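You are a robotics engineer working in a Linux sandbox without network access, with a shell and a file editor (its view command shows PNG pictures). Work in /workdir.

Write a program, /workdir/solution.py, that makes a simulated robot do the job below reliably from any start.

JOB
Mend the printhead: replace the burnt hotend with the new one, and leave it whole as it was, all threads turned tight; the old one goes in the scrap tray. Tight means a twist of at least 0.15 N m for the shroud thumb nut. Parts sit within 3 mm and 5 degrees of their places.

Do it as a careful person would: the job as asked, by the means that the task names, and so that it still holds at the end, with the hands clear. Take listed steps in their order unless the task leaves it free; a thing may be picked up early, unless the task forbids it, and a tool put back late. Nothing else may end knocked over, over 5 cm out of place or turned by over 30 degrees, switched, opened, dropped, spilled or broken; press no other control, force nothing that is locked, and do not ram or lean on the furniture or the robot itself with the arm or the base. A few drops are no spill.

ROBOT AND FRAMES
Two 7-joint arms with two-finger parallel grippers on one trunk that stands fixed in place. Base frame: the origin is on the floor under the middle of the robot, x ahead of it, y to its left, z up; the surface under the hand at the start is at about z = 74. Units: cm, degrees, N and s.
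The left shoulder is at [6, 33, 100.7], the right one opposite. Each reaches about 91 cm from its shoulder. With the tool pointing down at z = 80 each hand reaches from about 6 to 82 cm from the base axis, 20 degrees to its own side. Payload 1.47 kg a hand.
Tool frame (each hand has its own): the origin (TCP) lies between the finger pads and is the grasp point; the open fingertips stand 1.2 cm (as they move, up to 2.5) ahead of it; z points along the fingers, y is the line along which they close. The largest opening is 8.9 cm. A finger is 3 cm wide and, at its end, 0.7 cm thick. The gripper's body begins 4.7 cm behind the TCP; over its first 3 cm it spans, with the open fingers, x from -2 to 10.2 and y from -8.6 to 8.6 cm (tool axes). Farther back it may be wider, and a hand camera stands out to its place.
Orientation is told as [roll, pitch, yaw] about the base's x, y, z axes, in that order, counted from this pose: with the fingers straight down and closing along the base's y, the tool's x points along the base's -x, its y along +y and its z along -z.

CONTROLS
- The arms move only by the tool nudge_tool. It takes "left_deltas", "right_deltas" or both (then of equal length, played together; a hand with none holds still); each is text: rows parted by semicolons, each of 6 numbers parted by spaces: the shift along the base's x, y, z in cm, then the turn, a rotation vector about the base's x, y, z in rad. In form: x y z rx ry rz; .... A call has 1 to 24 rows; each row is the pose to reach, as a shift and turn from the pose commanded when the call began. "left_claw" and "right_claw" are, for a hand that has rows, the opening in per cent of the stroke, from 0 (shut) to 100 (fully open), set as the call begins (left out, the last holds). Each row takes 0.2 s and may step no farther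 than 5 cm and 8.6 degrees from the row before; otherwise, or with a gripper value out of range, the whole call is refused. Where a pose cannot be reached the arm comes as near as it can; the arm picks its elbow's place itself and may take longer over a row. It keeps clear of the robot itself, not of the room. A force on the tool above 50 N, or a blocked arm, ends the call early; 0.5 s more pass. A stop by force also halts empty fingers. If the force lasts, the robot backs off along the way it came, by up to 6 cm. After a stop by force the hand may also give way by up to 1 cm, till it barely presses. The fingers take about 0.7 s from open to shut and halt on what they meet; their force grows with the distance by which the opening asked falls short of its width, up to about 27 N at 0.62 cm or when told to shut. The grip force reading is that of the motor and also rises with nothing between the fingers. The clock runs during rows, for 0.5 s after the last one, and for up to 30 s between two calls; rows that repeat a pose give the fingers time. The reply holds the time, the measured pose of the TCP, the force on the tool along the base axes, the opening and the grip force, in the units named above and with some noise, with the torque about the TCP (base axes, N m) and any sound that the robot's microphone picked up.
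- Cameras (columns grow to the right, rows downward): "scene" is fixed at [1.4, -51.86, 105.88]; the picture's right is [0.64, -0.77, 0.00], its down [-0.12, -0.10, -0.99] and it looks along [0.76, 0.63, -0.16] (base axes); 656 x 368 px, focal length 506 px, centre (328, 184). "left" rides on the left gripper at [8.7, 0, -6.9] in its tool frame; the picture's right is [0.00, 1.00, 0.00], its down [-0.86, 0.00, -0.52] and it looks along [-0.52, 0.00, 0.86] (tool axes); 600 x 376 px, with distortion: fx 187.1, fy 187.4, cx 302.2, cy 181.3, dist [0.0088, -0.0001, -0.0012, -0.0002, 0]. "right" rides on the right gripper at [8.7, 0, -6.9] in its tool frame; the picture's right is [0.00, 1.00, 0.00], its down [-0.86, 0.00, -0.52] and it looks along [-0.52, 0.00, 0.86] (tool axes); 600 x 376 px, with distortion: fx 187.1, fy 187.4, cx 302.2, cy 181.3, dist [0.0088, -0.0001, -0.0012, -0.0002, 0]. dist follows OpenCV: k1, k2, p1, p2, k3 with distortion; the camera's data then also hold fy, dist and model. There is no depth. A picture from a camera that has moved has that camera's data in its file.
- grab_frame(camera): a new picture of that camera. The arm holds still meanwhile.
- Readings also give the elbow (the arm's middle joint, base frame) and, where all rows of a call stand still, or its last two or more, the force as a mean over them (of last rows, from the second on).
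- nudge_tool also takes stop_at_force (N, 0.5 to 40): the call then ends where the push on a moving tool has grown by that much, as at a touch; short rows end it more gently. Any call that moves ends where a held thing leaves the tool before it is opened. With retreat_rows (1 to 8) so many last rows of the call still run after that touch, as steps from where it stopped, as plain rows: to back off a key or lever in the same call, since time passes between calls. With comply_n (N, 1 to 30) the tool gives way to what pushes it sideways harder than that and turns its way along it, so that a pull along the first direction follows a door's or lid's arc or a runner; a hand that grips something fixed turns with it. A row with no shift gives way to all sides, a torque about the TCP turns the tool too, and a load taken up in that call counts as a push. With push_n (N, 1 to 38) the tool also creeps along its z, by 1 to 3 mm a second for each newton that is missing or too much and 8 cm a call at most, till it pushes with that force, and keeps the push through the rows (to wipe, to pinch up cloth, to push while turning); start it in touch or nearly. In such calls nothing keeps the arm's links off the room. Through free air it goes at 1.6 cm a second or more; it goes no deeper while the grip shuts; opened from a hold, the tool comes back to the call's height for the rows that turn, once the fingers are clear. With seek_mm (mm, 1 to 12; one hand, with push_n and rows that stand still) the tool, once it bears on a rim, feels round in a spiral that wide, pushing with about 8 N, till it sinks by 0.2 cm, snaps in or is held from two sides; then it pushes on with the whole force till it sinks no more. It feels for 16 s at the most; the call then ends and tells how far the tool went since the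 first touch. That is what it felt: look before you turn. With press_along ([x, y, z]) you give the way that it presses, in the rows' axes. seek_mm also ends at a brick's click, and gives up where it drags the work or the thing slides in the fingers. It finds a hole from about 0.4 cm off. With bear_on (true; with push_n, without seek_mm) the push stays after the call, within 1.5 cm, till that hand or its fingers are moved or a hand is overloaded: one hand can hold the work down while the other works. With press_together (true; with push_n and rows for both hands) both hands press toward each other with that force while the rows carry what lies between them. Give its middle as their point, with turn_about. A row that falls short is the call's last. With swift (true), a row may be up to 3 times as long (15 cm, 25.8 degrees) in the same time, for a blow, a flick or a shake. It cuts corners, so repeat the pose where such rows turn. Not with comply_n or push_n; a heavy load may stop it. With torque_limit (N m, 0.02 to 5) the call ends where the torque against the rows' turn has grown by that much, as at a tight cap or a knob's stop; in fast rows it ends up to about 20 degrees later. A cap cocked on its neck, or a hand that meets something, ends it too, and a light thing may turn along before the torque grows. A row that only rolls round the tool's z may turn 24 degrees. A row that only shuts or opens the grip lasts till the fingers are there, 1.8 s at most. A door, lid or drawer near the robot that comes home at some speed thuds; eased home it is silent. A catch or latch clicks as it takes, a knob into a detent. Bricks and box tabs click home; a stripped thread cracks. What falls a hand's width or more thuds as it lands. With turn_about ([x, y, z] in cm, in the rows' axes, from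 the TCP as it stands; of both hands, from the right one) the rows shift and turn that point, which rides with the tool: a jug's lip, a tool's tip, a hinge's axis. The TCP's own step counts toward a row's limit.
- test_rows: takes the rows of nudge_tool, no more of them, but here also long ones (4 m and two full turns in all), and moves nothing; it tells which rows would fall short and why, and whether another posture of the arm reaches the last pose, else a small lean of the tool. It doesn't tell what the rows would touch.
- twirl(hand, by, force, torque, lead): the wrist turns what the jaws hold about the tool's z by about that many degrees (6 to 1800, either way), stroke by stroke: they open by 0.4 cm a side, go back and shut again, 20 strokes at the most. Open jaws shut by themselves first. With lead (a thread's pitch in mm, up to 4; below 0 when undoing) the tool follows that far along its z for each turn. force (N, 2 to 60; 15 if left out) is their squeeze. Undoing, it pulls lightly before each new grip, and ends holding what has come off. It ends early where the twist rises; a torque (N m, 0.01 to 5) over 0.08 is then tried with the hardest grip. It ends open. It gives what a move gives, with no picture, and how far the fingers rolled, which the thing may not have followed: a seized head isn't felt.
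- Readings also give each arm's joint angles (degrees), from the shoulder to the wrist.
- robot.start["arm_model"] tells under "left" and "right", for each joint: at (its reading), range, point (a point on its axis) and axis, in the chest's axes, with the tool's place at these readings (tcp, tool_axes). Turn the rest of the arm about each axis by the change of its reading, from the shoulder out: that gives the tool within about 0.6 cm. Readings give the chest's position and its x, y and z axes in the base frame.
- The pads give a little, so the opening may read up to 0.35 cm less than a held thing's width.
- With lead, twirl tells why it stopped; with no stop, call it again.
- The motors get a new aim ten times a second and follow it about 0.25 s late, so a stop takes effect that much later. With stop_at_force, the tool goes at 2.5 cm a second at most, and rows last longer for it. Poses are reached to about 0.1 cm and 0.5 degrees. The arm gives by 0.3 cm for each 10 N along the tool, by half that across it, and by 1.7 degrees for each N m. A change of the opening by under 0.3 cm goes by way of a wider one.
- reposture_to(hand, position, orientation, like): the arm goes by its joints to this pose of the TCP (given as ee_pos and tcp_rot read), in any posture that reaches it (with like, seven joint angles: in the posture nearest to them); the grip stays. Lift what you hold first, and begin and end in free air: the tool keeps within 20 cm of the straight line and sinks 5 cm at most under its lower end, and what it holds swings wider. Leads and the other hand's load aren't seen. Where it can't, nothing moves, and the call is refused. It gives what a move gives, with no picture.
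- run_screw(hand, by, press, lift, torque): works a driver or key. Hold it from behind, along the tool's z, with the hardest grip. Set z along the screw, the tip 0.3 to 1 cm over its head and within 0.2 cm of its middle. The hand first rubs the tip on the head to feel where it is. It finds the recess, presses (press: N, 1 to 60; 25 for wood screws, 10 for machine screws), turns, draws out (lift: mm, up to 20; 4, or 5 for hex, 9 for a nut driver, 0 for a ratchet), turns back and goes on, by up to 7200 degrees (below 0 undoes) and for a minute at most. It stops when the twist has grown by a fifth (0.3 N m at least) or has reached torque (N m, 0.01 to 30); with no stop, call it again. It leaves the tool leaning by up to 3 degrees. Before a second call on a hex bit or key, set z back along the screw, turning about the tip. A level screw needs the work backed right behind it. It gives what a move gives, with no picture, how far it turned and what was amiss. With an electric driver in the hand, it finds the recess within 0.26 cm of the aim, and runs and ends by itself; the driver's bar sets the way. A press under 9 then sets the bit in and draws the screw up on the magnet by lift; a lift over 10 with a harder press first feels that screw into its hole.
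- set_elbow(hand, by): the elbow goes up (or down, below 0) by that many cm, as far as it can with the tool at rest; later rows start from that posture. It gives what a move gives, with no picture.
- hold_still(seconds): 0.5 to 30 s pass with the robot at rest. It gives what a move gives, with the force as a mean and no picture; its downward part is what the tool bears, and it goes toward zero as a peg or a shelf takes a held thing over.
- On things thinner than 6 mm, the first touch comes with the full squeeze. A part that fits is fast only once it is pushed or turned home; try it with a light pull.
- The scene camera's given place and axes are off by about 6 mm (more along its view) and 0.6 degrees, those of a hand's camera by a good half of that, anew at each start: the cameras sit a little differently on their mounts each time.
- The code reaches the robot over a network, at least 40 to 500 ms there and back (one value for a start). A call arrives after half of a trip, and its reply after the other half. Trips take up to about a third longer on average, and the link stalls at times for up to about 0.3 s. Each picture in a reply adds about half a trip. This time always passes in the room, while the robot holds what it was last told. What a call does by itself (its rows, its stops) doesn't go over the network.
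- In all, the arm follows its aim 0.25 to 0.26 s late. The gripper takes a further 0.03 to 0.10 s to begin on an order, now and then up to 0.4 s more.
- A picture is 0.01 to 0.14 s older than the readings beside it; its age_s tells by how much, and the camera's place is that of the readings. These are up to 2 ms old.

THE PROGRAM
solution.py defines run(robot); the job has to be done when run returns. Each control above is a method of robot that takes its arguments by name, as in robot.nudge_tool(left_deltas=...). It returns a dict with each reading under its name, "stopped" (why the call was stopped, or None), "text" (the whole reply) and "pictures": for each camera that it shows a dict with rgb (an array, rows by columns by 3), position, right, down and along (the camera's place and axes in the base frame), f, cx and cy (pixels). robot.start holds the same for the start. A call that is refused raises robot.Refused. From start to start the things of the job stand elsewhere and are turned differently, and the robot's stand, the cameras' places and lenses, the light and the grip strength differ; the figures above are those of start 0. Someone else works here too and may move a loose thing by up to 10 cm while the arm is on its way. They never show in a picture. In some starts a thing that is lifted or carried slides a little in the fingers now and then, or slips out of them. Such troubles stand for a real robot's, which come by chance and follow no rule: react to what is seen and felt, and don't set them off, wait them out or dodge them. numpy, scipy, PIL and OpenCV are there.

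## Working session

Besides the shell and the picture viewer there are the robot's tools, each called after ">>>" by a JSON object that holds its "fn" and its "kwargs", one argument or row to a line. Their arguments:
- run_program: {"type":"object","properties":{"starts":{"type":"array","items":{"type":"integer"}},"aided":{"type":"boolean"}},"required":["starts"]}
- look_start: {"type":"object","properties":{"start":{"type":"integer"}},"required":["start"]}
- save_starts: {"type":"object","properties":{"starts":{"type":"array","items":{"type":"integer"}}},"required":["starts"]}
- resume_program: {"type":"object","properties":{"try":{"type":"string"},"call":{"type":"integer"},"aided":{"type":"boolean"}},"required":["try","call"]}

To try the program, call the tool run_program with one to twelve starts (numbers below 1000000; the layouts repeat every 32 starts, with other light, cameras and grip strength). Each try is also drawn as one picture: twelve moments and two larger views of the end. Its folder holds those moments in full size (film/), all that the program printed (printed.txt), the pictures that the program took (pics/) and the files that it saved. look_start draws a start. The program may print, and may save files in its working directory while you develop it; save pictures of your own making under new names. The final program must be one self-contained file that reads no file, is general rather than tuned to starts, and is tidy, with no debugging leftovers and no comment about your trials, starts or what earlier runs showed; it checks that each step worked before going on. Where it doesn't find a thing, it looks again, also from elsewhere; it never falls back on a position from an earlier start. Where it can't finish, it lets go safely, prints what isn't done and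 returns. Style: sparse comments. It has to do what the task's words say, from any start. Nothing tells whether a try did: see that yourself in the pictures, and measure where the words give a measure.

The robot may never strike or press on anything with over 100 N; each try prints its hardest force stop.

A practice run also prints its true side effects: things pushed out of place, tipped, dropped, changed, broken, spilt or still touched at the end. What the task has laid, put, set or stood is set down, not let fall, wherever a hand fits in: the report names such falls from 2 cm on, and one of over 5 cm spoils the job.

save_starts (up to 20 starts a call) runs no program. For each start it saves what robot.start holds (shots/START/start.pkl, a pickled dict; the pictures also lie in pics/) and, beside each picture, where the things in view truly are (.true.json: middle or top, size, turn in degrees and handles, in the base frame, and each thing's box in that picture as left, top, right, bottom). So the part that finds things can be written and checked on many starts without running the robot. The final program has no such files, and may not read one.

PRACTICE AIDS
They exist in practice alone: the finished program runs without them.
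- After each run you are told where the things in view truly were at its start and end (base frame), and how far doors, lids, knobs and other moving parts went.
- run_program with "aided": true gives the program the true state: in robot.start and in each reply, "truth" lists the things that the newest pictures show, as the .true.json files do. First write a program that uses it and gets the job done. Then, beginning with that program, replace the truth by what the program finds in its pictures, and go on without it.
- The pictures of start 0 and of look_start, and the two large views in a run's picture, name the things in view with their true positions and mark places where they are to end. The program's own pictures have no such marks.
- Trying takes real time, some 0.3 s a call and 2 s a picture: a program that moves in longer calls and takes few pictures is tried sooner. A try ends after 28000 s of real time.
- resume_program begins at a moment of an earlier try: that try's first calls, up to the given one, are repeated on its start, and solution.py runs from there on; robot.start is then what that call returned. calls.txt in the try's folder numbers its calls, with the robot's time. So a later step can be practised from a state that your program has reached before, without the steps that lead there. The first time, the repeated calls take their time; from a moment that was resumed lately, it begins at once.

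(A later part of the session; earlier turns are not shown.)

View /workdir/v/a.png

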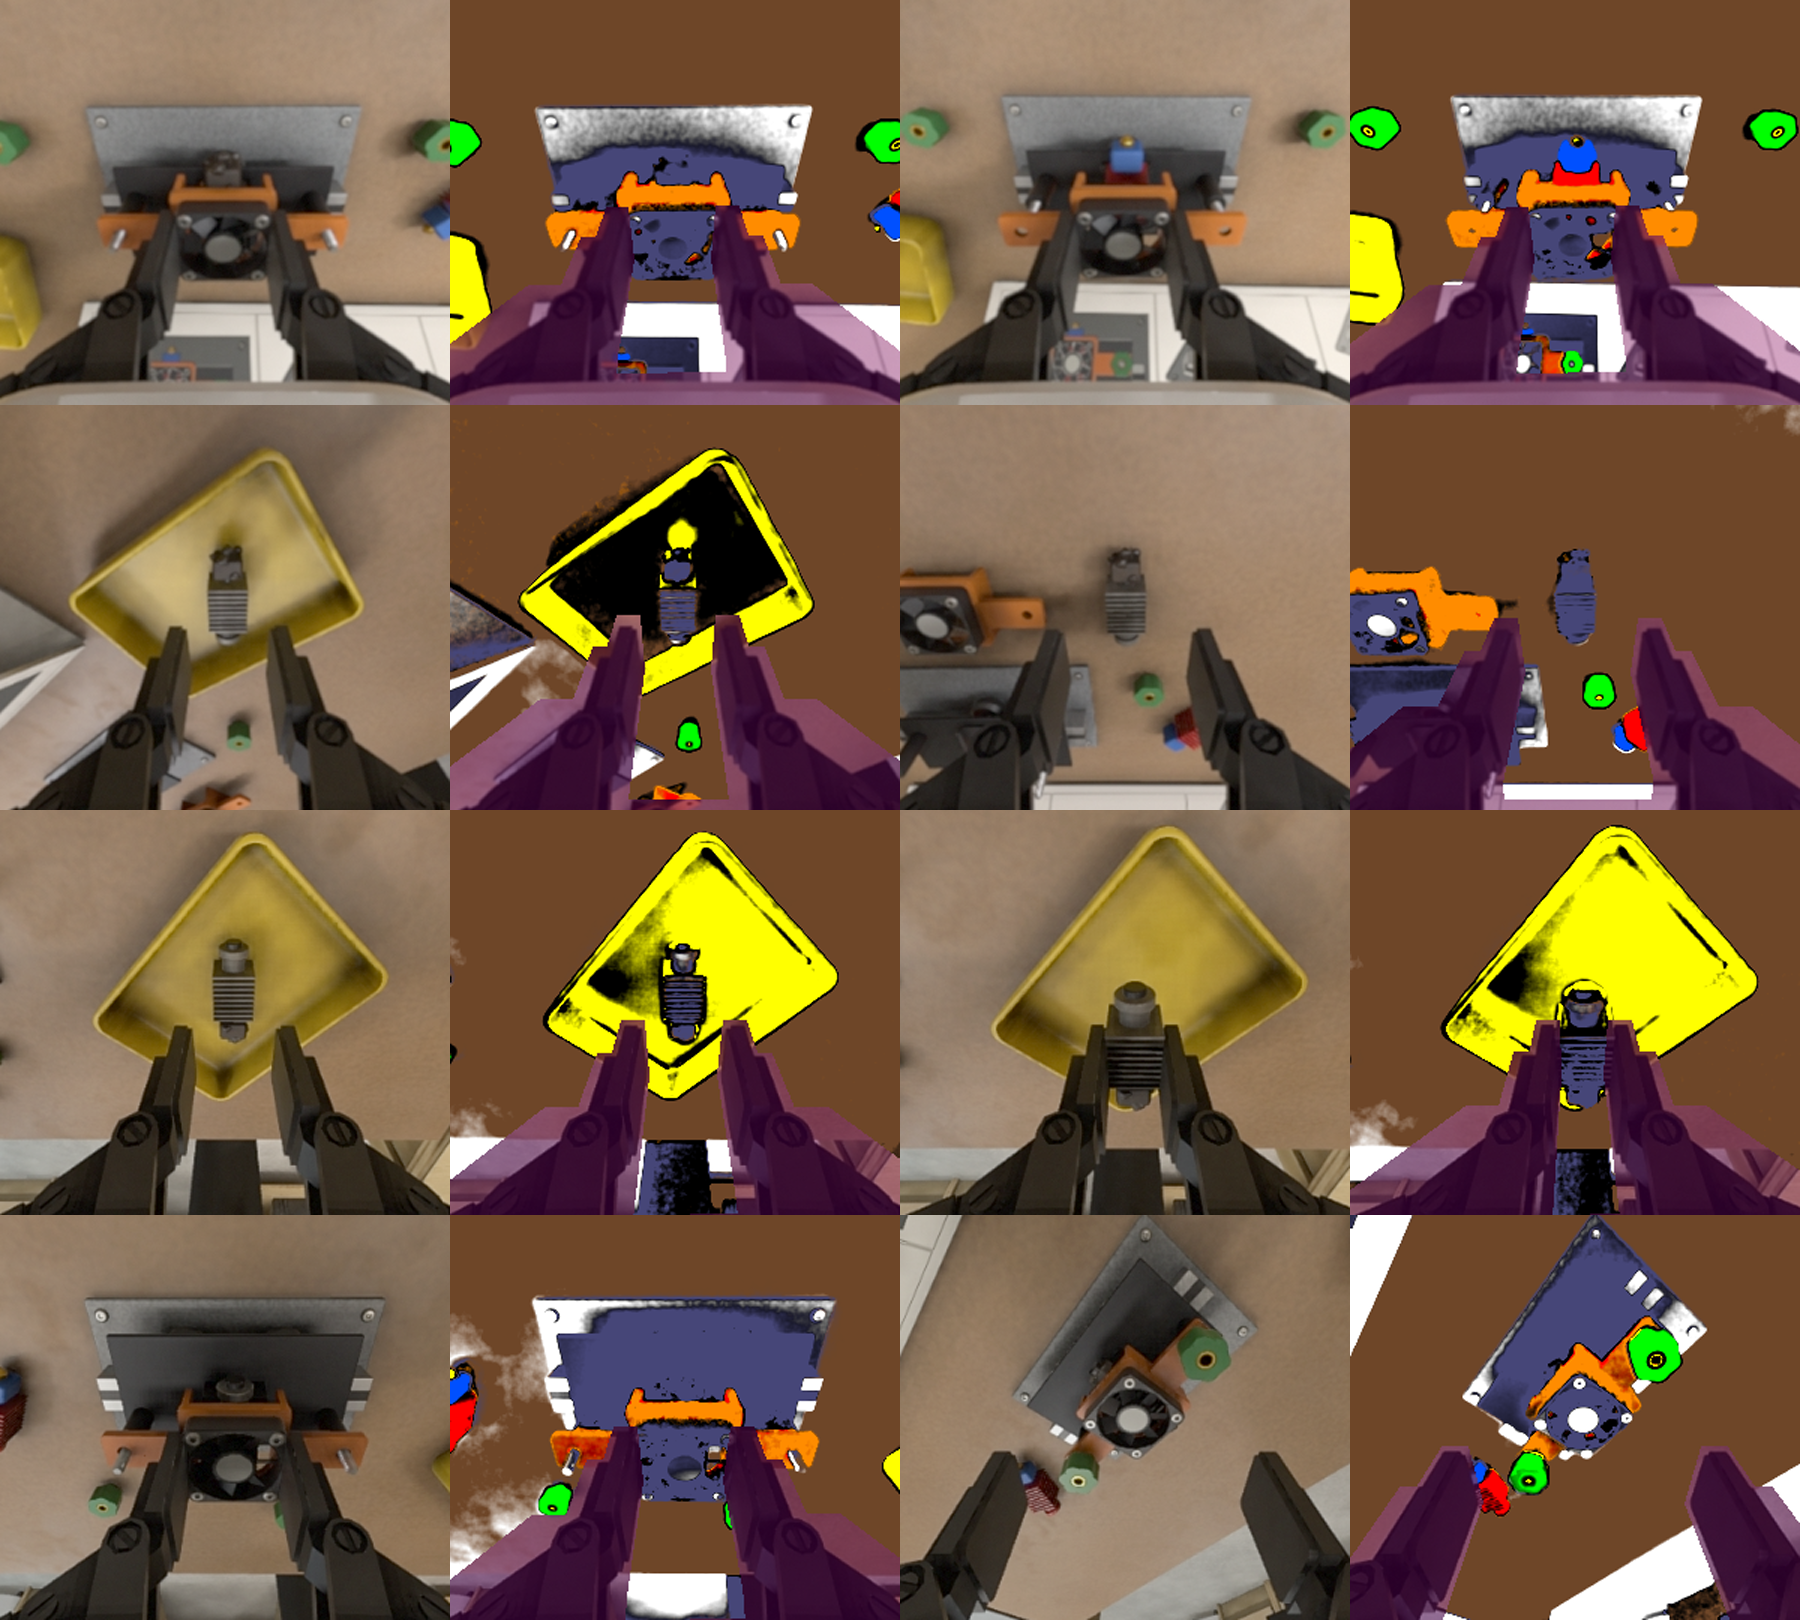

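```bash
cd /workdir && wc -l src/*.py && cat src/a_head.py src/b_view.py
```

```text
   94 src/a_head.py
  143 src/b_view.py
  117 src/c_fit.py
  133 src/d_hand.py
  156 src/e_scene.py
  449 src/f_job.py
 1092 total
"""Replace the printhead's burnt hotend: take the head apart, swap the hotend, put it together again."""
from collections import namedtuple
from functools import lru_cache
from itertools import combinations, islice, permutations, product

import cv2
import numpy as np
from scipy.optimize import least_squares
from scipy.spatial.transform import Rotation

BENCH = 74.0
UP = np.array([0.0, 0.0, 1.0])
TOOL_DOWN = np.diag([-1.0, 1.0, -1.0])

# Heights over the bench and sizes of the printhead, cm.
STUD_SPAN = 4.8
STUD_TOP = 6.55
EAR_TOP = 5.5
HOTEND_AXIS = 4.0
FAN_HEIGHT = 1.0
NUT_HEIGHT = 1.7
THREAD_LENGTH = 0.48
THREAD_PITCH_MM = 0.8
THREAD_DEGREES = 2160
TIGHT = 0.22
CARD_LEAN = 28
CARD_WIDTH = 42.0


class Trouble(Exception):
    """A step did not work out, and may be tried again."""


class GiveUp(Exception):
    """The job cannot be finished."""


class Pose(namedtuple("Pose", "p R")):
    def apply(self, points):
        return self.p + np.asarray(points, float) @ self.R.T

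    def local(self, points):
        return (np.asarray(points, float) - self.p) @ self.R

    def times(self, other):
        return Pose(self.apply(other.p), self.R @ other.R)

    def inverse(self):
        return Pose(-self.R.T @ self.p, self.R.T)

    def shifted(self, by):
        return Pose(self.p + np.asarray(by, float), self.R)


def turn(axis, degrees):
    return Rotation.from_euler(axis, degrees, degrees=True).as_matrix()


def angle_between(a, b):
    return np.degrees(Rotation.from_matrix(a @ b.T).magnitude())


def heading(vector):
    return np.degrees(np.arctan2(vector[1], vector[0]))


def wrap(degrees):
    return (degrees + 180) % 360 - 180


def unit(vector):
    return vector / max(np.linalg.norm(vector), 1e-9)


def flat_distance(a, b):
    return np.linalg.norm(np.asarray(a)[..., :2] - np.asarray(b)[..., :2], axis=-1)


def ramp(value, low, high):
    return np.clip((value - low) / (high - low), 0, 1)


def grid(*axes):
    return np.stack(np.meshgrid(*axes, indexing="ij"), -1)


def tool_axes(yaw, pitch=0.0):
    return turn("z", yaw) @ turn("y", pitch) @ TOOL_DOWN


def fingertip_reach(width):
    return np.interp(width, [0, 1.9, 3.1, 4.4, 6.2, 8.85], [2.45, 2.52, 2.5, 2.36, 2.07, 1.22])


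# ---------------------------------------------------------------- pictures

class View:
    """A hand camera's picture, with its geometry and soft masks of the job's colours."""

    def __init__(self, picture, mount, width):
        self.data = picture
        self.mount = mount
        self.width = width
        self.rgb = np.asarray(picture["rgb"], np.float32)
        u, _, v = np.linalg.svd(np.array([picture["right"], picture["down"], picture["along"]], float).T)
        self.nominal = Pose(np.array(picture["position"], float), u @ v)
        self.focal = np.array([picture["f"], picture.get("fy", picture["f"])], float)
        self.centre = np.array([picture["cx"], picture["cy"]], float)
        self.dist = np.array(picture.get("dist", np.zeros(5)), float)
        self.size = np.array(self.rgb.shape[1::-1])
        self.masks = self._colours()

    def camera(self, mount=None):
        mount = self.mount if mount is None else mount
        return self.nominal.times(Pose(mount[:3], Rotation.from_rotvec(mount[3:6]).as_matrix()))

    def tool(self):
        axes = np.array([[0, -0.8568, -0.5157], [1, 0, 0], [0, -0.5157, 0.8568]])
        return self.nominal.times(Pose(np.array([8.7, 0, -6.9]), axes).inverse())

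    def project(self, points, camera=None):
        q = (camera or self.camera()).local(points)
        depth = np.maximum(q[..., 2], 0.05)
        x, y = q[..., 0] / depth, q[..., 1] / depth
        k1, k2, p1, p2, _ = self.dist
        r = np.minimum(x * x + y * y, 6)
        gain = 1 + r * (k1 + r * k2)
        bent = np.stack([x * gain + 2 * p1 * x * y + p2 * (r + 2 * x * x),
                         y * gain + p1 * (r + 2 * y * y) + 2 * p2 * x * y], -1)
        return np.clip(bent * self.focal + self.centre, -5000, 5000)

    def ray(self, pixel):
        plain = cv2.undistortPoints(((np.asarray(pixel, float) - self.centre) / self.focal).reshape(1, 1, 2),
                                    np.eye(3), self.dist).ravel()
        return unit(self.camera().R @ [plain[0], plain[1], 1])

    def on_plane(self, pixel, z):
        origin, ray = self.camera().p, self.ray(pixel)
        return origin + ray * (z - origin[2]) / min(ray[2], -1e-3)

    def sample(self, image, points):
        pixels = self.project(points).astype(np.float32)
        if pixels.ndim == 2:
            return cv2.remap(image, pixels[None, :, 0], pixels[None, :, 1], cv2.INTER_LINEAR)[0]
        return cv2.remap(image, pixels[..., 0], pixels[..., 1], cv2.INTER_LINEAR)

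    def _open_pixels(self):
        """1 where the hand's own fingers and body do not hide the scene."""
        mask = np.ones(self.rgb.shape[:2], np.float32)
        tool, camera = self.tool(), self.camera()
        tip, half = fingertip_reach(self.width), self.width / 2
        shapes = [box((-2, 2), (-5.5, 5.5), (-7, -4.2))]
        for side in (-1, 1):
            shapes.append(box((-1.6, 1.6), (side * (half - 0.08), side * (half + 0.85)), (tip - 5.5, tip + 0.1)))
            shapes.append(box((-1.6, 1.6), (side * half, side * (half + 1.4)), (tip - 5.5, tip - 1.8)))
            shapes.append(np.vstack([box((-1.9, 1.9), (side * half, side * (half + 2.2)), (tip - 5.5, tip - 4.2)),
                                     box((-1.9, 1.9), (side * 1.5, side * 7), (-7, -6))]))
        for shape in shapes:
            outline = cv2.convexHull(self.project(tool.apply(shape), camera).astype(np.int32))
            cv2.fillConvexPoly(mask, outline, 0)
        return mask

    def _colours(self):
        smooth = cv2.GaussianBlur(self.rgb, (0, 0), 0.6) + 4
        red, green, blue = np.log(smooth).transpose(2, 0, 1)
        chroma = np.dstack([red - green, blue - green, np.log(smooth.mean(-1))])
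        clear = self._open_pixels()
        spots = grid(np.arange(44, 80, 0.7), np.arange(-22, 36, 0.7), [BENCH])[:, :, 0]
        found = self.sample(chroma, spots)[self.sample(clear, spots) > 0.9]
        found = found[(abs(found[:, 0] - 0.28) < 0.22) & (abs(found[:, 1] + 0.33) < 0.27)]
        bench = np.median(found, 0) if len(found) > 50 else np.array([0.24, -0.29, np.median(chroma[..., 2])])
        u, v, light = (chroma - bench.astype(np.float32)).transpose(2, 0, 1)
        lit = ramp(smooth.max(-1), 16, 24)
        warm = u + 0.3 * v
        plain = np.hypot(u + 0.24, v - 0.29)
        hue = np.expm1(v - 0.29) / np.maximum(np.expm1(u + 0.24), 0.05)
        masks = {
            "green": ramp(np.minimum(-u - 0.2, 0.2 - v + 0.5 * (-u - 0.4)), 0.03, 0.2) * lit,
            "blue": ramp(np.minimum(v - 0.38, -u - 0.15), 0.03, 0.2) * lit,
            "red": ramp(u, 0.1, 0.4) * ramp(hue, -0.62, -0.45) * lit,
            "orange": ramp(warm, 0.05, 0.15) * ramp(-hue, 0.4, 0.55) * lit,
            "yellow": ramp(-v, 0.55, 0.75) * ramp(-abs(u), -0.25, -0.15) * lit,
            "white": ramp(-plain, -0.25, -0.17) * ramp(light, -0.35, 0.05),
            "grey": ramp(-light, 0.2, 0.6) * ramp(-plain, -0.33, -0.23),
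            "bench": ramp(-abs(warm), -0.12, -0.08) * ramp(-abs(v + 0.08), -0.36, -0.28) * ramp(light, -1.0, -0.8),
        }
        masks = {name: mask.astype(np.float32) * clear for name, mask in masks.items()}
        masks["clear"] = clear
        masks["light"] = light
        return masks

    def blobs(self, colour, least):
        """(pixel, area) of each patch of a colour that has at least so many pixels."""
        mask = cv2.morphologyEx((self.masks[colour] > 0.5).astype(np.uint8), cv2.MORPH_CLOSE, np.ones((3, 3)))
        count, _, stats, middles = cv2.connectedComponentsWithStats(mask)
        return [(middles[i], stats[i, cv2.CC_STAT_AREA]) for i in range(1, count) if stats[i, cv2.CC_STAT_AREA] >= least]

    def disc(self, guess, kind):
        """Pixel of the middle of the fan's hub or of a nut's insert near a guessed place, or None."""
        radius, least, most = (1.25, 1.3, 2.9) if kind == "hub" else (0.68, 0.25, 1.1)
        steps = np.arange(-radius, radius + 0.01, 0.04)
        offsets = grid(steps, steps, [0.0])[:, :, 0]
        distance = np.linalg.norm(offsets, axis=-1)
        inside, rim = distance < radius, (distance < radius) & (distance > radius - 0.15)
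        middle = np.array(guess, float)
        for _ in range(6):
            patch = self.sample(self.rgb, middle + offsets)
            if kind == "hub":
                score = patch.mean(-1)
                low, high = np.median(score[rim]), np.percentile(score[inside], 85)
                weight = ramp(score, low + 0.35 * (high - low), low + 0.65 * (high - low) + 1e-3)
            else:
                score = patch[..., 1] - patch[..., 0]
                level = np.percentile(score[inside], 70)
                weight = ramp(-score, -0.6 * level, -0.25 * level + 1e-3)
            weight = weight * inside
            if weight.sum() < 1:
                return None
            middle = middle + (offsets * weight[..., None]).sum((0, 1)) / weight.sum()
        hidden = self.sample(self.masks["clear"], middle + offsets)[inside].min() < 0.5
        if hidden or not least < weight.sum() * 0.04 ** 2 < most or weight[rim].mean() > 0.12:
            return None
        return self.project(middle)


def box(xs, ys, zs):
    return grid(xs, ys, zs).reshape(-1, 3).astype(float)


def triangulate(sights):
    """The point nearest to the rays of (view, pixel) pairs, and its worst distance from them."""
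    origins = [view.camera().p for view, _ in sights]
    across = [np.eye(3) - np.outer(ray, ray) for ray in (view.ray(pixel) for view, pixel in sights)]
    point = np.linalg.lstsq(np.vstack(across), np.concatenate([a @ o for a, o in zip(across, origins)]), rcond=None)[0]
    return point, max(np.linalg.norm(a @ (point - o)) for a, o in zip(across, origins))
```

```bash
cd /workdir && cat src/c_fit.py src/d_hand.py
```

```text
# ---------------------------------------------------------------- shapes

def cylinder(radius, low, high, axis=2, at=(0, 0)):
    angles = np.arange(14) * np.pi / 7
    points = [(at[0] + radius * np.cos(a), at[1] + radius * np.sin(a), h) for a in angles for h in (low, high)]
    return np.roll(points, axis - 2, axis=1)


class Shape:
    """Convex, coloured pieces that are stacked along one axis."""

    def __init__(self, axis, pieces, rests):
        self.axis = axis
        self.pieces = pieces
        self.rests = rests
        self.colours = list(dict.fromkeys(colour for colour, _ in pieces if colour))
        self.corners = np.vstack([points for _, points in pieces])
        self.low, self.high = self.corners.min(0), self.corners.max(0)

    def lying(self, point, yaw, rest):
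        axes = turn("z", yaw) @ rest
        return Pose(np.array([point[0], point[1], BENCH - (self.corners @ axes.T)[:, 2].min()]), axes)

    def draw(self, view, pose, pixels, softness, grow):
        camera = view.camera()
        eye = pose.local(camera.p)[self.axis]
        layers = np.zeros((len(self.colours), len(pixels)))
        for colour, points in sorted(self.pieces, key=lambda piece: -self._gap(piece[1], eye)):
            corners = view.project(pose.apply(points), camera)
            outline = corners[cv2.convexHull(corners.astype(np.float32), returnPoints=False).ravel()]
            edges = np.roll(outline, -1, 0) - outline
            normals = edges[:, ::-1] * [1, -1] / (np.linalg.norm(edges, axis=1)[:, None] + 1e-9)
            outside = (normals @ pixels.T - (normals * outline).sum(1)[:, None]).max(0) - (grow if colour else 0)
            cover = 0.5 - 0.5 * np.tanh(0.85 * outside / softness)
            layers *= 1 - cover
            if colour:
                layers[self.colours.index(colour)] += cover
        return layers

    def _gap(self, points, eye):
        along = points[:, self.axis]
        return max(along.min() - eye, eye - along.max(), 0)


def hotend_shape(fins, block):
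    return Shape(0, [(None, cylinder(0.3, -3.5, -2.85, 0)), (block, box((-2.85, -1.7), (-0.8, 0.8), (-0.8, 0.8))),
                     (fins, box((-1.4, 1.4), (-1.1, 1.1), (-1.1, 1.1))), (fins, cylinder(0.55, 1.4, 2.15, 0)),
                     (fins, cylinder(0.8, 2.15, 2.55, 0))], [np.eye(3)])


NEW_HOTEND = hotend_shape("red", "blue")
BURNT_HOTEND = hotend_shape("grey", "grey")
NUT = Shape(2, [("green", cylinder(0.62, -0.85, -0.55)), ("green", cylinder(1.08, -0.55, 0.85)),
                (None, cylinder(0.43, 0.85, 0.85))], [np.eye(3), turn("y", 180), turn("y", 90)])
SHROUD = Shape(2, [("orange", box((-2.3, 2.3), (-2.3, -2.0), (-1.4, 0.1))),
                   ("orange", box((-2.3, 2.3), (2.0, 2.3), (-1.4, 0.1))),
                   ("orange", box((-2.3, 2.3), (-2.3, 2.3), (0.1, 0.4))),
                   ("orange", box((-0.88, 0.88), (-5.7, 5.7), (0.1, 0.4))),
                   (None, box((-2, 2), (-2, 2), (0.4, 1.4)))], [np.eye(3), turn("y", 180), turn("y", 90)])
TRAY = Shape(2, [("yellow", box((-6.4, 6.4), (-4.9, 4.9), (-1.4, 1.4)))], [np.eye(3)])


class Outline:
    """What a picture shows of a shape's colours round the place where it is expected."""

    def __init__(self, shape, view, pose, blur):
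        self.shape, self.view = shape, view
        self.softness = np.hypot(blur, 0.6)
        corners = view.project(pose.apply(shape.corners))
        margin = 4 + 3.5 * blur
        low = np.clip(corners.min(0) - margin, 0, view.size - 1).astype(int)
        high = np.clip(corners.max(0) + margin, 0, view.size - 1).astype(int) + 1
        step = max(1, round(np.sqrt(np.prod(high - low) / 3000) * (1 + 0.2 * blur)))
        self.pixels = grid(np.arange(low[0], high[0], step), np.arange(low[1], high[1], step)).reshape(-1, 2)
        at = self.pixels[:, 1], self.pixels[:, 0]
        clear = cv2.GaussianBlur(view.masks["clear"], (0, 0), blur)[at]
        self.seen = np.array([cv2.GaussianBlur(view.masks[c], (0, 0), blur)[at] for c in shape.colours])
        self.seen /= np.maximum(clear, 0.05)
        # Where neither the bench nor the shape shows, something else may be hiding it.
        known = cv2.dilate(sum(view.masks[c] for c in ["bench"] + shape.colours), np.ones((3, 3)))[at]
        self.weight = view.masks["clear"][at] * (0.4 + 0.6 * ramp(known, 0.2, 0.6))
        self.scale = 12 * step * np.sqrt(self.softness / (np.ptp(corners, axis=0).sum() + 1))

    def misfit(self, pose, grow):
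        drawn = self.shape.draw(self.view, pose, self.pixels, self.softness, grow)
        return ((drawn - self.seen) * self.weight * self.scale).ravel()

    def overlap(self, pose):
        drawn = self.shape.draw(self.view, pose, self.pixels, self.softness, 0.3)
        weight = self.weight * np.where(drawn.sum(0) > 0.02, 1, 0.5)
        return (np.minimum(drawn, self.seen) * weight).sum() / ((np.maximum(drawn, self.seen) * weight).sum() + 10)


def fit(shape, views, start, spread, axes=np.eye(3), blurs=(2.5, 0.8)):
    """The pose near start that matches the views best, and how well (0 to 1).

    spread: how far it may be expected to be off, along the axes in cm and about them in degrees.
    """
    spread = np.array(spread, float)
    free = spread > 0

    def posed(values):
        change = np.zeros(6)
        change[free] = values[1:] * spread[free]
        spin = Rotation.from_rotvec(axes @ np.radians(change[3:])).as_matrix()
        return Pose(start.p + axes @ change[:3], spin @ start.R)

    values = np.zeros(1 + free.sum())
    for blur in blurs:
        outlines = [Outline(shape, view, posed(values), blur) for view in views]
        values = least_squares(
            lambda x: np.concatenate([o.misfit(posed(x), 0.3 + 0.6 * x[0]) for o in outlines] + [x]),
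            values, x_scale="jac", ftol=2e-3, max_nfev=12).x
    pose = posed(values)
    return pose, np.mean([outline.overlap(pose) for outline in outlines])


# ---------------------------------------------------------------- hands

def filled(xs, ys, zs, spacing=0.8):
    return grid(*(np.linspace(a, b, int(abs(b - a) / spacing) + 2) for a, b in (xs, ys, zs))).reshape(-1, 3)


@lru_cache
def gripper_points(width):
    tip, half = fingertip_reach(width), width / 2
    finger = np.vstack([filled((-1.5, 1.5), (half, half + 0.7), (tip - 1.8, tip)),
                        filled((-1.5, 1.5), (half, half + 1.4), (tip - 4.2, tip - 1.8), 1.2),
                        filled((-1.9, 1.9), (half, half + 2.6), (-4.7, tip - 4.2), 1.5)])
    return np.vstack([finger, finger * [1, -1, 1],
                      filled((-2, 2), (-8.6, 8.6), (-7.7, -4.7), 2.1),
                      filled((2, 10.3), (-2.4, 2.4), (-7.7, -5.2), 2.6),
                      filled((-4.5, 11.6), (-4.5, 4.5), (-12, -8), 4.6)])


def yaw_and_tilt(axes):
    turned = axes @ TOOL_DOWN
    yaw = np.degrees(np.arctan2(turned[1, 0] - turned[0, 1], turned[0, 0] + turned[1, 1]))
    return yaw, Rotation.from_matrix(turn("z", -yaw) @ turned).as_rotvec()


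class Hand:
    def __init__(self, robot, name, readings):
        self.robot, self.name, self.readings = robot, name, readings
        self.side = 1 if name == "left" else -1
        self.shoulder = np.array([6, 33 * self.side, 100.7])
        self.home = Pose(np.array([36, 30 * self.side, 100.0]), tool_axes(30 * self.side))
        self.mount = np.zeros(6)
        self.part = None
        self.hold = None

    def read(self, key):
        return np.array(self.readings[f"{self.name}_{key}"], float)

    @property
    def pose(self):
        return Pose(self.read("ee_pos"), turn("xyz", self.read("tcp_rot")) @ TOOL_DOWN)

    @property
    def width(self):
        return float(self.read("gripper_width"))

    def wrist_angle(self, pose):
        """Roughly what the last joint would read at a pose."""
        return wrap(self.side * (yaw_and_tilt(pose.R)[0] - 1.3 * heading(pose.p - self.shoulder)) - 196)

    def reaches(self, pose):
        along, across = pose.R[:, 2], pose.p - self.shoulder
        depth = across @ along
        stretch = np.hypot(depth - 24.7, np.linalg.norm(across - depth * along) - 7.6)
        return stretch < 63.3 and abs(self.wrist_angle(pose)) < 172

    def look(self):
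        return View(self.robot.grab_frame(camera=self.name)["pictures"][self.name], self.mount, self.width)

    def call(self, control, **arguments):
        reply = getattr(self.robot, control)(**arguments)
        self.readings.update(reply)
        if self.part and self.width < self.part.width - 0.6:
            self.part.lost(self.pose.times(self.hold))
            name, self.part = self.part.name, None
            raise Trouble(f"the {name} slipped out of the fingers")
        return reply

    def rows(self, rows, opening=None, **options):
        """Plays rows; returns why they were stopped, if they were."""
        options[f"{self.name}_deltas"] = ";".join(" ".join(f"{value:.4f}" for value in row) for row in rows)
        if opening is not None:
            options[f"{self.name}_claw"] = min(100.0, 100 * opening / 8.85)
        return self.call("nudge_tool", **options)["stopped"]

    def line(self, start, end, step):
        """Poses from start to end that turn the way the wrist has room for."""
        (yaw, tilt), (end_yaw, end_tilt) = yaw_and_tilt(start.R), yaw_and_tilt(end.R)
        swing = wrap(end_yaw - yaw)
        if abs(swing) > 25:
            expected = self.side * (self.wrist_angle(end) - self.read("joint angles")[6])
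            swing = expected + wrap(swing - expected)
        degrees = abs(swing) + np.degrees(np.linalg.norm(end_tilt - tilt))
        count = int(max(np.linalg.norm(end.p - start.p) / step, degrees / 8)) + 1
        return [Pose(start.p + f * (end.p - start.p),
                     turn("z", yaw + f * swing) @ Rotation.from_rotvec(tilt + f * (end_tilt - tilt)).as_matrix() @ TOOL_DOWN)
                for f in np.arange(1, count + 1) / count]

    def move(self, target, opening=None, step=3.0):
        path = self.line(self.pose, target, step) + [target]
        for first in range(0, len(path), 21):
            start = self.pose
            rows = [offset(start, pose) for pose in path[first:first + 21]]
            stopped = self.rows(rows, opening)
            if stopped and "force" in stopped:
                raise Trouble(f"the {self.name} hand met something")

    def settle(self, target, within=0.05):
        """Trims away what friction in the joints leaves of an error."""
        for _ in range(6):
            error = offset(self.pose, target)
            if np.linalg.norm(error[:2]) < within and abs(error[2]) < 0.12 and np.linalg.norm(error[3:]) < within / 6:
                return
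            self.rows([error * (1 if np.linalg.norm(error[:3]) > 0.25 else 0.65)])
        if np.linalg.norm(offset(self.pose, target)[:3]) > 0.4:
            raise Trouble(f"the {self.name} hand does not get to its place")

    def feel(self, shift, force, step=0.15):
        """Creeps along a shift; tells whether it touched something."""
        count = int(np.linalg.norm(shift) / step) + 1
        row = np.r_[shift, 0, 0, 0] / count
        for first in range(0, count, 24):
            if self.rows(np.outer(np.arange(1, min(24, count - first) + 1), row), stop_at_force=force):
                return True
        return False

    def set_fingers(self, opening):
        self.rows(np.zeros((2, 6)), opening)

    def let_go(self, opening):
        part, self.part = self.part, None
        if part:
            part.pose = self.pose.times(self.hold)
        self.set_fingers(opening)

    def twirl(self, degrees, **options):
        reply = self.call("twirl", hand=self.name, by=degrees, lead=np.sign(degrees) * THREAD_PITCH_MM, **options)
        return abs(reply.get("fingers rolled", 0)), reply["stopped"] or ""


def offset(start, end):
    return np.r_[end.p - start.p, Rotation.from_matrix(end.R @ start.R.T).as_rotvec()]
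```

```bash
cd /workdir && cat src/e_scene.py
```

```text
# ---------------------------------------------------------------- the bench and what is on it

class Part:
    """A loose thing. Its grips are poses of the tool in its own frame, the upright ones first."""

    def __init__(self, name, shape, width=0.0, opening=0.0, grips=(), mark=None):
        self.name, self.shape = name, shape
        self.width, self.opening, self.grips, self.mark = width, opening, list(grips), mark
        self.points = filled(*zip(shape.low, shape.high))
        self.pose = None
        self.seat = None
        self.seated = False
        self.missing = False

    def lost(self, last_seen):
        self.pose, self.seated, self.missing = last_seen, False, True


def grips_round(point, yaws, leans):
    """Tool poses with the fingertips just past a point of the part."""
    poses = []
    for lean in leans:
        for yaw in yaws:
            axes = tool_axes(yaw, lean)
            raised = np.add(point, UP * abs(np.sin(np.radians(lean))))
            poses.append(Pose(raised - 2.25 * axes[:, 2], axes))
    return poses


def box_distance(points, pose, low, high):
    local = pose.local(points)
    beyond = np.maximum(np.subtract(low, local), local - high)
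    return np.linalg.norm(np.maximum(beyond, 0), axis=-1) + np.minimum(beyond.max(-1), 0)


class Scene:
    def __init__(self):
        self.head = None
        self.card = None
        self.card_width = 0.0
        self.open_spots = np.zeros((0, 3))
        hotend_grips = grips_round((-0.5, 0, 0), (0, 180), (0, 14, -14, 26, -26))
        self.burnt = Part("burnt hotend", BURNT_HOTEND, 2.2, 4.2, hotend_grips)
        self.new = Part("new hotend", NEW_HOTEND, 2.2, 4.2, hotend_grips)
        self.shroud = Part("fan shroud", SHROUD, 4.0, 5.6, grips_round((0, 0, 0.7), (0, 180), (0,)), ("hub", 1.34))
        nut_grips = grips_round((0, 0, -0.05), (90, -90, 60, 120, -60, -120, 30, 150, -30, -150, 180, 0), (0,))
        self.nuts = [Part("thumb nut", NUT, 2.2, 4.2, nut_grips, ("insert", 0.85)) for _ in range(2)]
        self.tray = Part("scrap tray", TRAY)
        self.parts = [self.burnt, self.new, self.shroud, *self.nuts]

    def place_head(self, head):
        """Sets the printhead's frame, and with it the seats of its parts."""
        self.head = head
        seats = [(0, 0, HOTEND_AXIS), (0, 0, HOTEND_AXIS), (0, 0, EAR_TOP - 0.4),
                 (0, STUD_SPAN, EAR_TOP + 0.85), (0, -STUD_SPAN, EAR_TOP + 0.85)]
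        for part, seat in zip(self.parts, seats):
            part.seat = Pose(head.apply(seat), head.R)
            if part is not self.new:
                part.pose, part.seated = part.seat, True

    def obstacles(self, without=None, head=True):
        card = Pose(self.card.p, self.card.R @ turn("y", CARD_LEAN))
        boxes = [(card, (0, -self.card_width / 2 - 1, -3), (8, self.card_width / 2 + 1, 31))]
        if head:
            top = EAR_TOP + 1.7 if any(nut.seated for nut in self.nuts) else STUD_TOP
            boxes += [(self.head, (-5, -7.5, -2), (5, 7.5, 0.5)), (self.head, (-2.6, -6.6, -2), (3.7, 6.6, 3)),
                      (self.head, (-3.5, -2.3, 2.5), (3, 2.3, 5.2)), (self.head, (-2.3, -5.9, 2.5), (2.3, 5.9, top))]
        if self.tray.pose is not None:
            for side in (-1, 1):
                boxes += [(self.tray.pose, (6.2 * side - 0.4, -5, -3), (6.2 * side + 0.4, 5, 1.4)),
                          (self.tray.pose, (-6.5, 4.7 * side - 0.4, -3), (6.5, 4.7 * side + 0.4, 1.4))]
        return boxes + [(part.pose, part.shape.low, part.shape.high) for part in self.parts
                        if part is not without and part.pose is not None and not part.seated and not part.missing]

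    def clearance(self, points, without=None, head=True):
        return np.min([box_distance(points, *solid) for solid in self.obstacles(without, head)], axis=0)

    def on_card(self, point):
        x, y, _ = self.card.local(point)
        return x > -0.3 and abs(y) < self.card_width / 2 + 3

    def in_tray(self, point, margin=0.0):
        return self.tray.pose is not None and (abs(self.tray.pose.local(point)[..., :2]) < np.add((6.2, 4.7), margin)).all(-1)

    def find_head(self, views):
        """The printhead shows as two green nuts with the orange shroud between them; the card's pictures lie farther."""
        nuts = []
        for first, second in combinations(views, 2):
            for (a, _), (b, _) in product(first.blobs("green", 25), second.blobs("green", 25)):
                point, miss = triangulate([(first, a), (second, b)])
                if miss < 0.9 and abs(point[2] - BENCH - EAR_TOP - 1) < 1.8:
                    nuts.append(point)
        heads = []
        for a, b in permutations(nuts, 2):
            head = Pose(np.r_[(a + b)[:2] / 2, BENCH], turn("z", heading(a - b) - 90))
            plate = head.apply(filled((-2.3, 2.3), (-3.5, 3.5), (EAR_TOP, EAR_TOP), 0.3))
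            orange = np.mean([view.sample(view.masks["orange"], plate).mean() for view in views])
            if a[1] > b[1] and abs(np.linalg.norm(a - b) - 2 * STUD_SPAN) < 1.2 and orange > 0.12:
                heads.append(head)
        if heads:
            self.place_head(min(heads, key=lambda head: head.p[0]))
        return bool(heads)

    def find_card(self, views):
        """The card's foot is the long line behind the printhead where the bench turns white."""
        plane = self.head.p + grid(np.arange(2, 30, 0.2), np.arange(-45, 45, 0.5), [0.0])[:, :, 0]
        edge = []
        for view in views:
            white, bench = (view.sample(view.masks[colour], plane) > 0.5 for colour in ("white", "bench"))
            begins = bench[:-8] & bench[1:-7] & ~white[2:-6] & white[5:-3] & white[8:] & (white[3:-5] | ~bench[3:-5])
            edge += [plane[column.argmax() + 3, j] for j, column in enumerate(begins.T) if column.any()]
        lines = []
        for yaw in np.arange(-25, 25.1, 1.0):
            local = Pose(self.head.p, turn("z", yaw)).local(np.reshape(edge, (-1, 3)))
            for distance in np.arange(3, 18, 0.3):
                along = local[abs(local[:, 0] - distance) < 0.5, 1]
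                lines.append((len(along), yaw, distance, along))
        count, yaw, distance, along = max(lines, key=lambda line: line[0])
        if count < 30:
            return False
        along = max((along[(along >= end) & (along < end + CARD_WIDTH + 1)] for end in along), key=len)
        low, high = along.min(), along.max()
        frame = Pose(self.head.p, turn("z", yaw))
        self.card = Pose(frame.apply([distance, (low + high) / 2, 0]), frame.R)
        self.card_width = max(high - low, 2 * CARD_WIDTH - (high - low))
        return True

    def find_open_spots(self, views):
        """Places before the printhead with bare bench all round."""
        plane = self.head.p + grid(np.arange(-22, 12, 0.5), np.arange(-36, 30, 0.5), [0.0])[:, :, 0]
        bare = np.max([view.sample(view.masks["bench"] * (view.masks["light"] < 0.45), plane) for view in views], 0)
        inner = cv2.erode((bare > 0.5).astype(np.uint8), np.ones((13, 13)), borderValue=0)
        self.open_spots = plane[::3, ::3][inner[::3, ::3] > 0]
        return len(self.open_spots) > 50

    def search(self, part, view):
        """The pose of a loose part in a view, or None."""
        shape = part.shape
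        others = [other for other in self.parts if other is not part and other.shape is shape and not other.missing]
        found = []
        for pixel, area in view.blobs(shape.colours[-1], 25):
            point = view.on_plane(pixel, BENCH + 1.1)
            size = area * (np.linalg.norm(point - view.camera().p) / view.focal[0]) ** 2 / np.prod(shape.high[:2] * 2)
            taken = any(np.linalg.norm(view.project(other.pose.p) - pixel) < np.sqrt(area) for other in others)
            if not 0.3 < size < 9 or taken or self.on_card(point) or flat_distance(point, self.head.p) > 42:
                continue
            for rank, rest in enumerate(shape.rests):
                starts = [shape.lying(point, yaw, rest) for yaw in range(0, 360, 15)]
                outline = Outline(shape, view, starts[3], 2.5)
                pose, score = fit(shape, [view], max(starts, key=outline.overlap), (1, 1, 0, 0, 0, 20))
                if score > 0.5:
                    far = 0 if part.pose is None else flat_distance(pose.p, part.pose.p)
                    found.append((score - 0.02 * rank - 0.005 * far, pose))
        return max(found, key=lambda item: item[0])[1] if found else None
```

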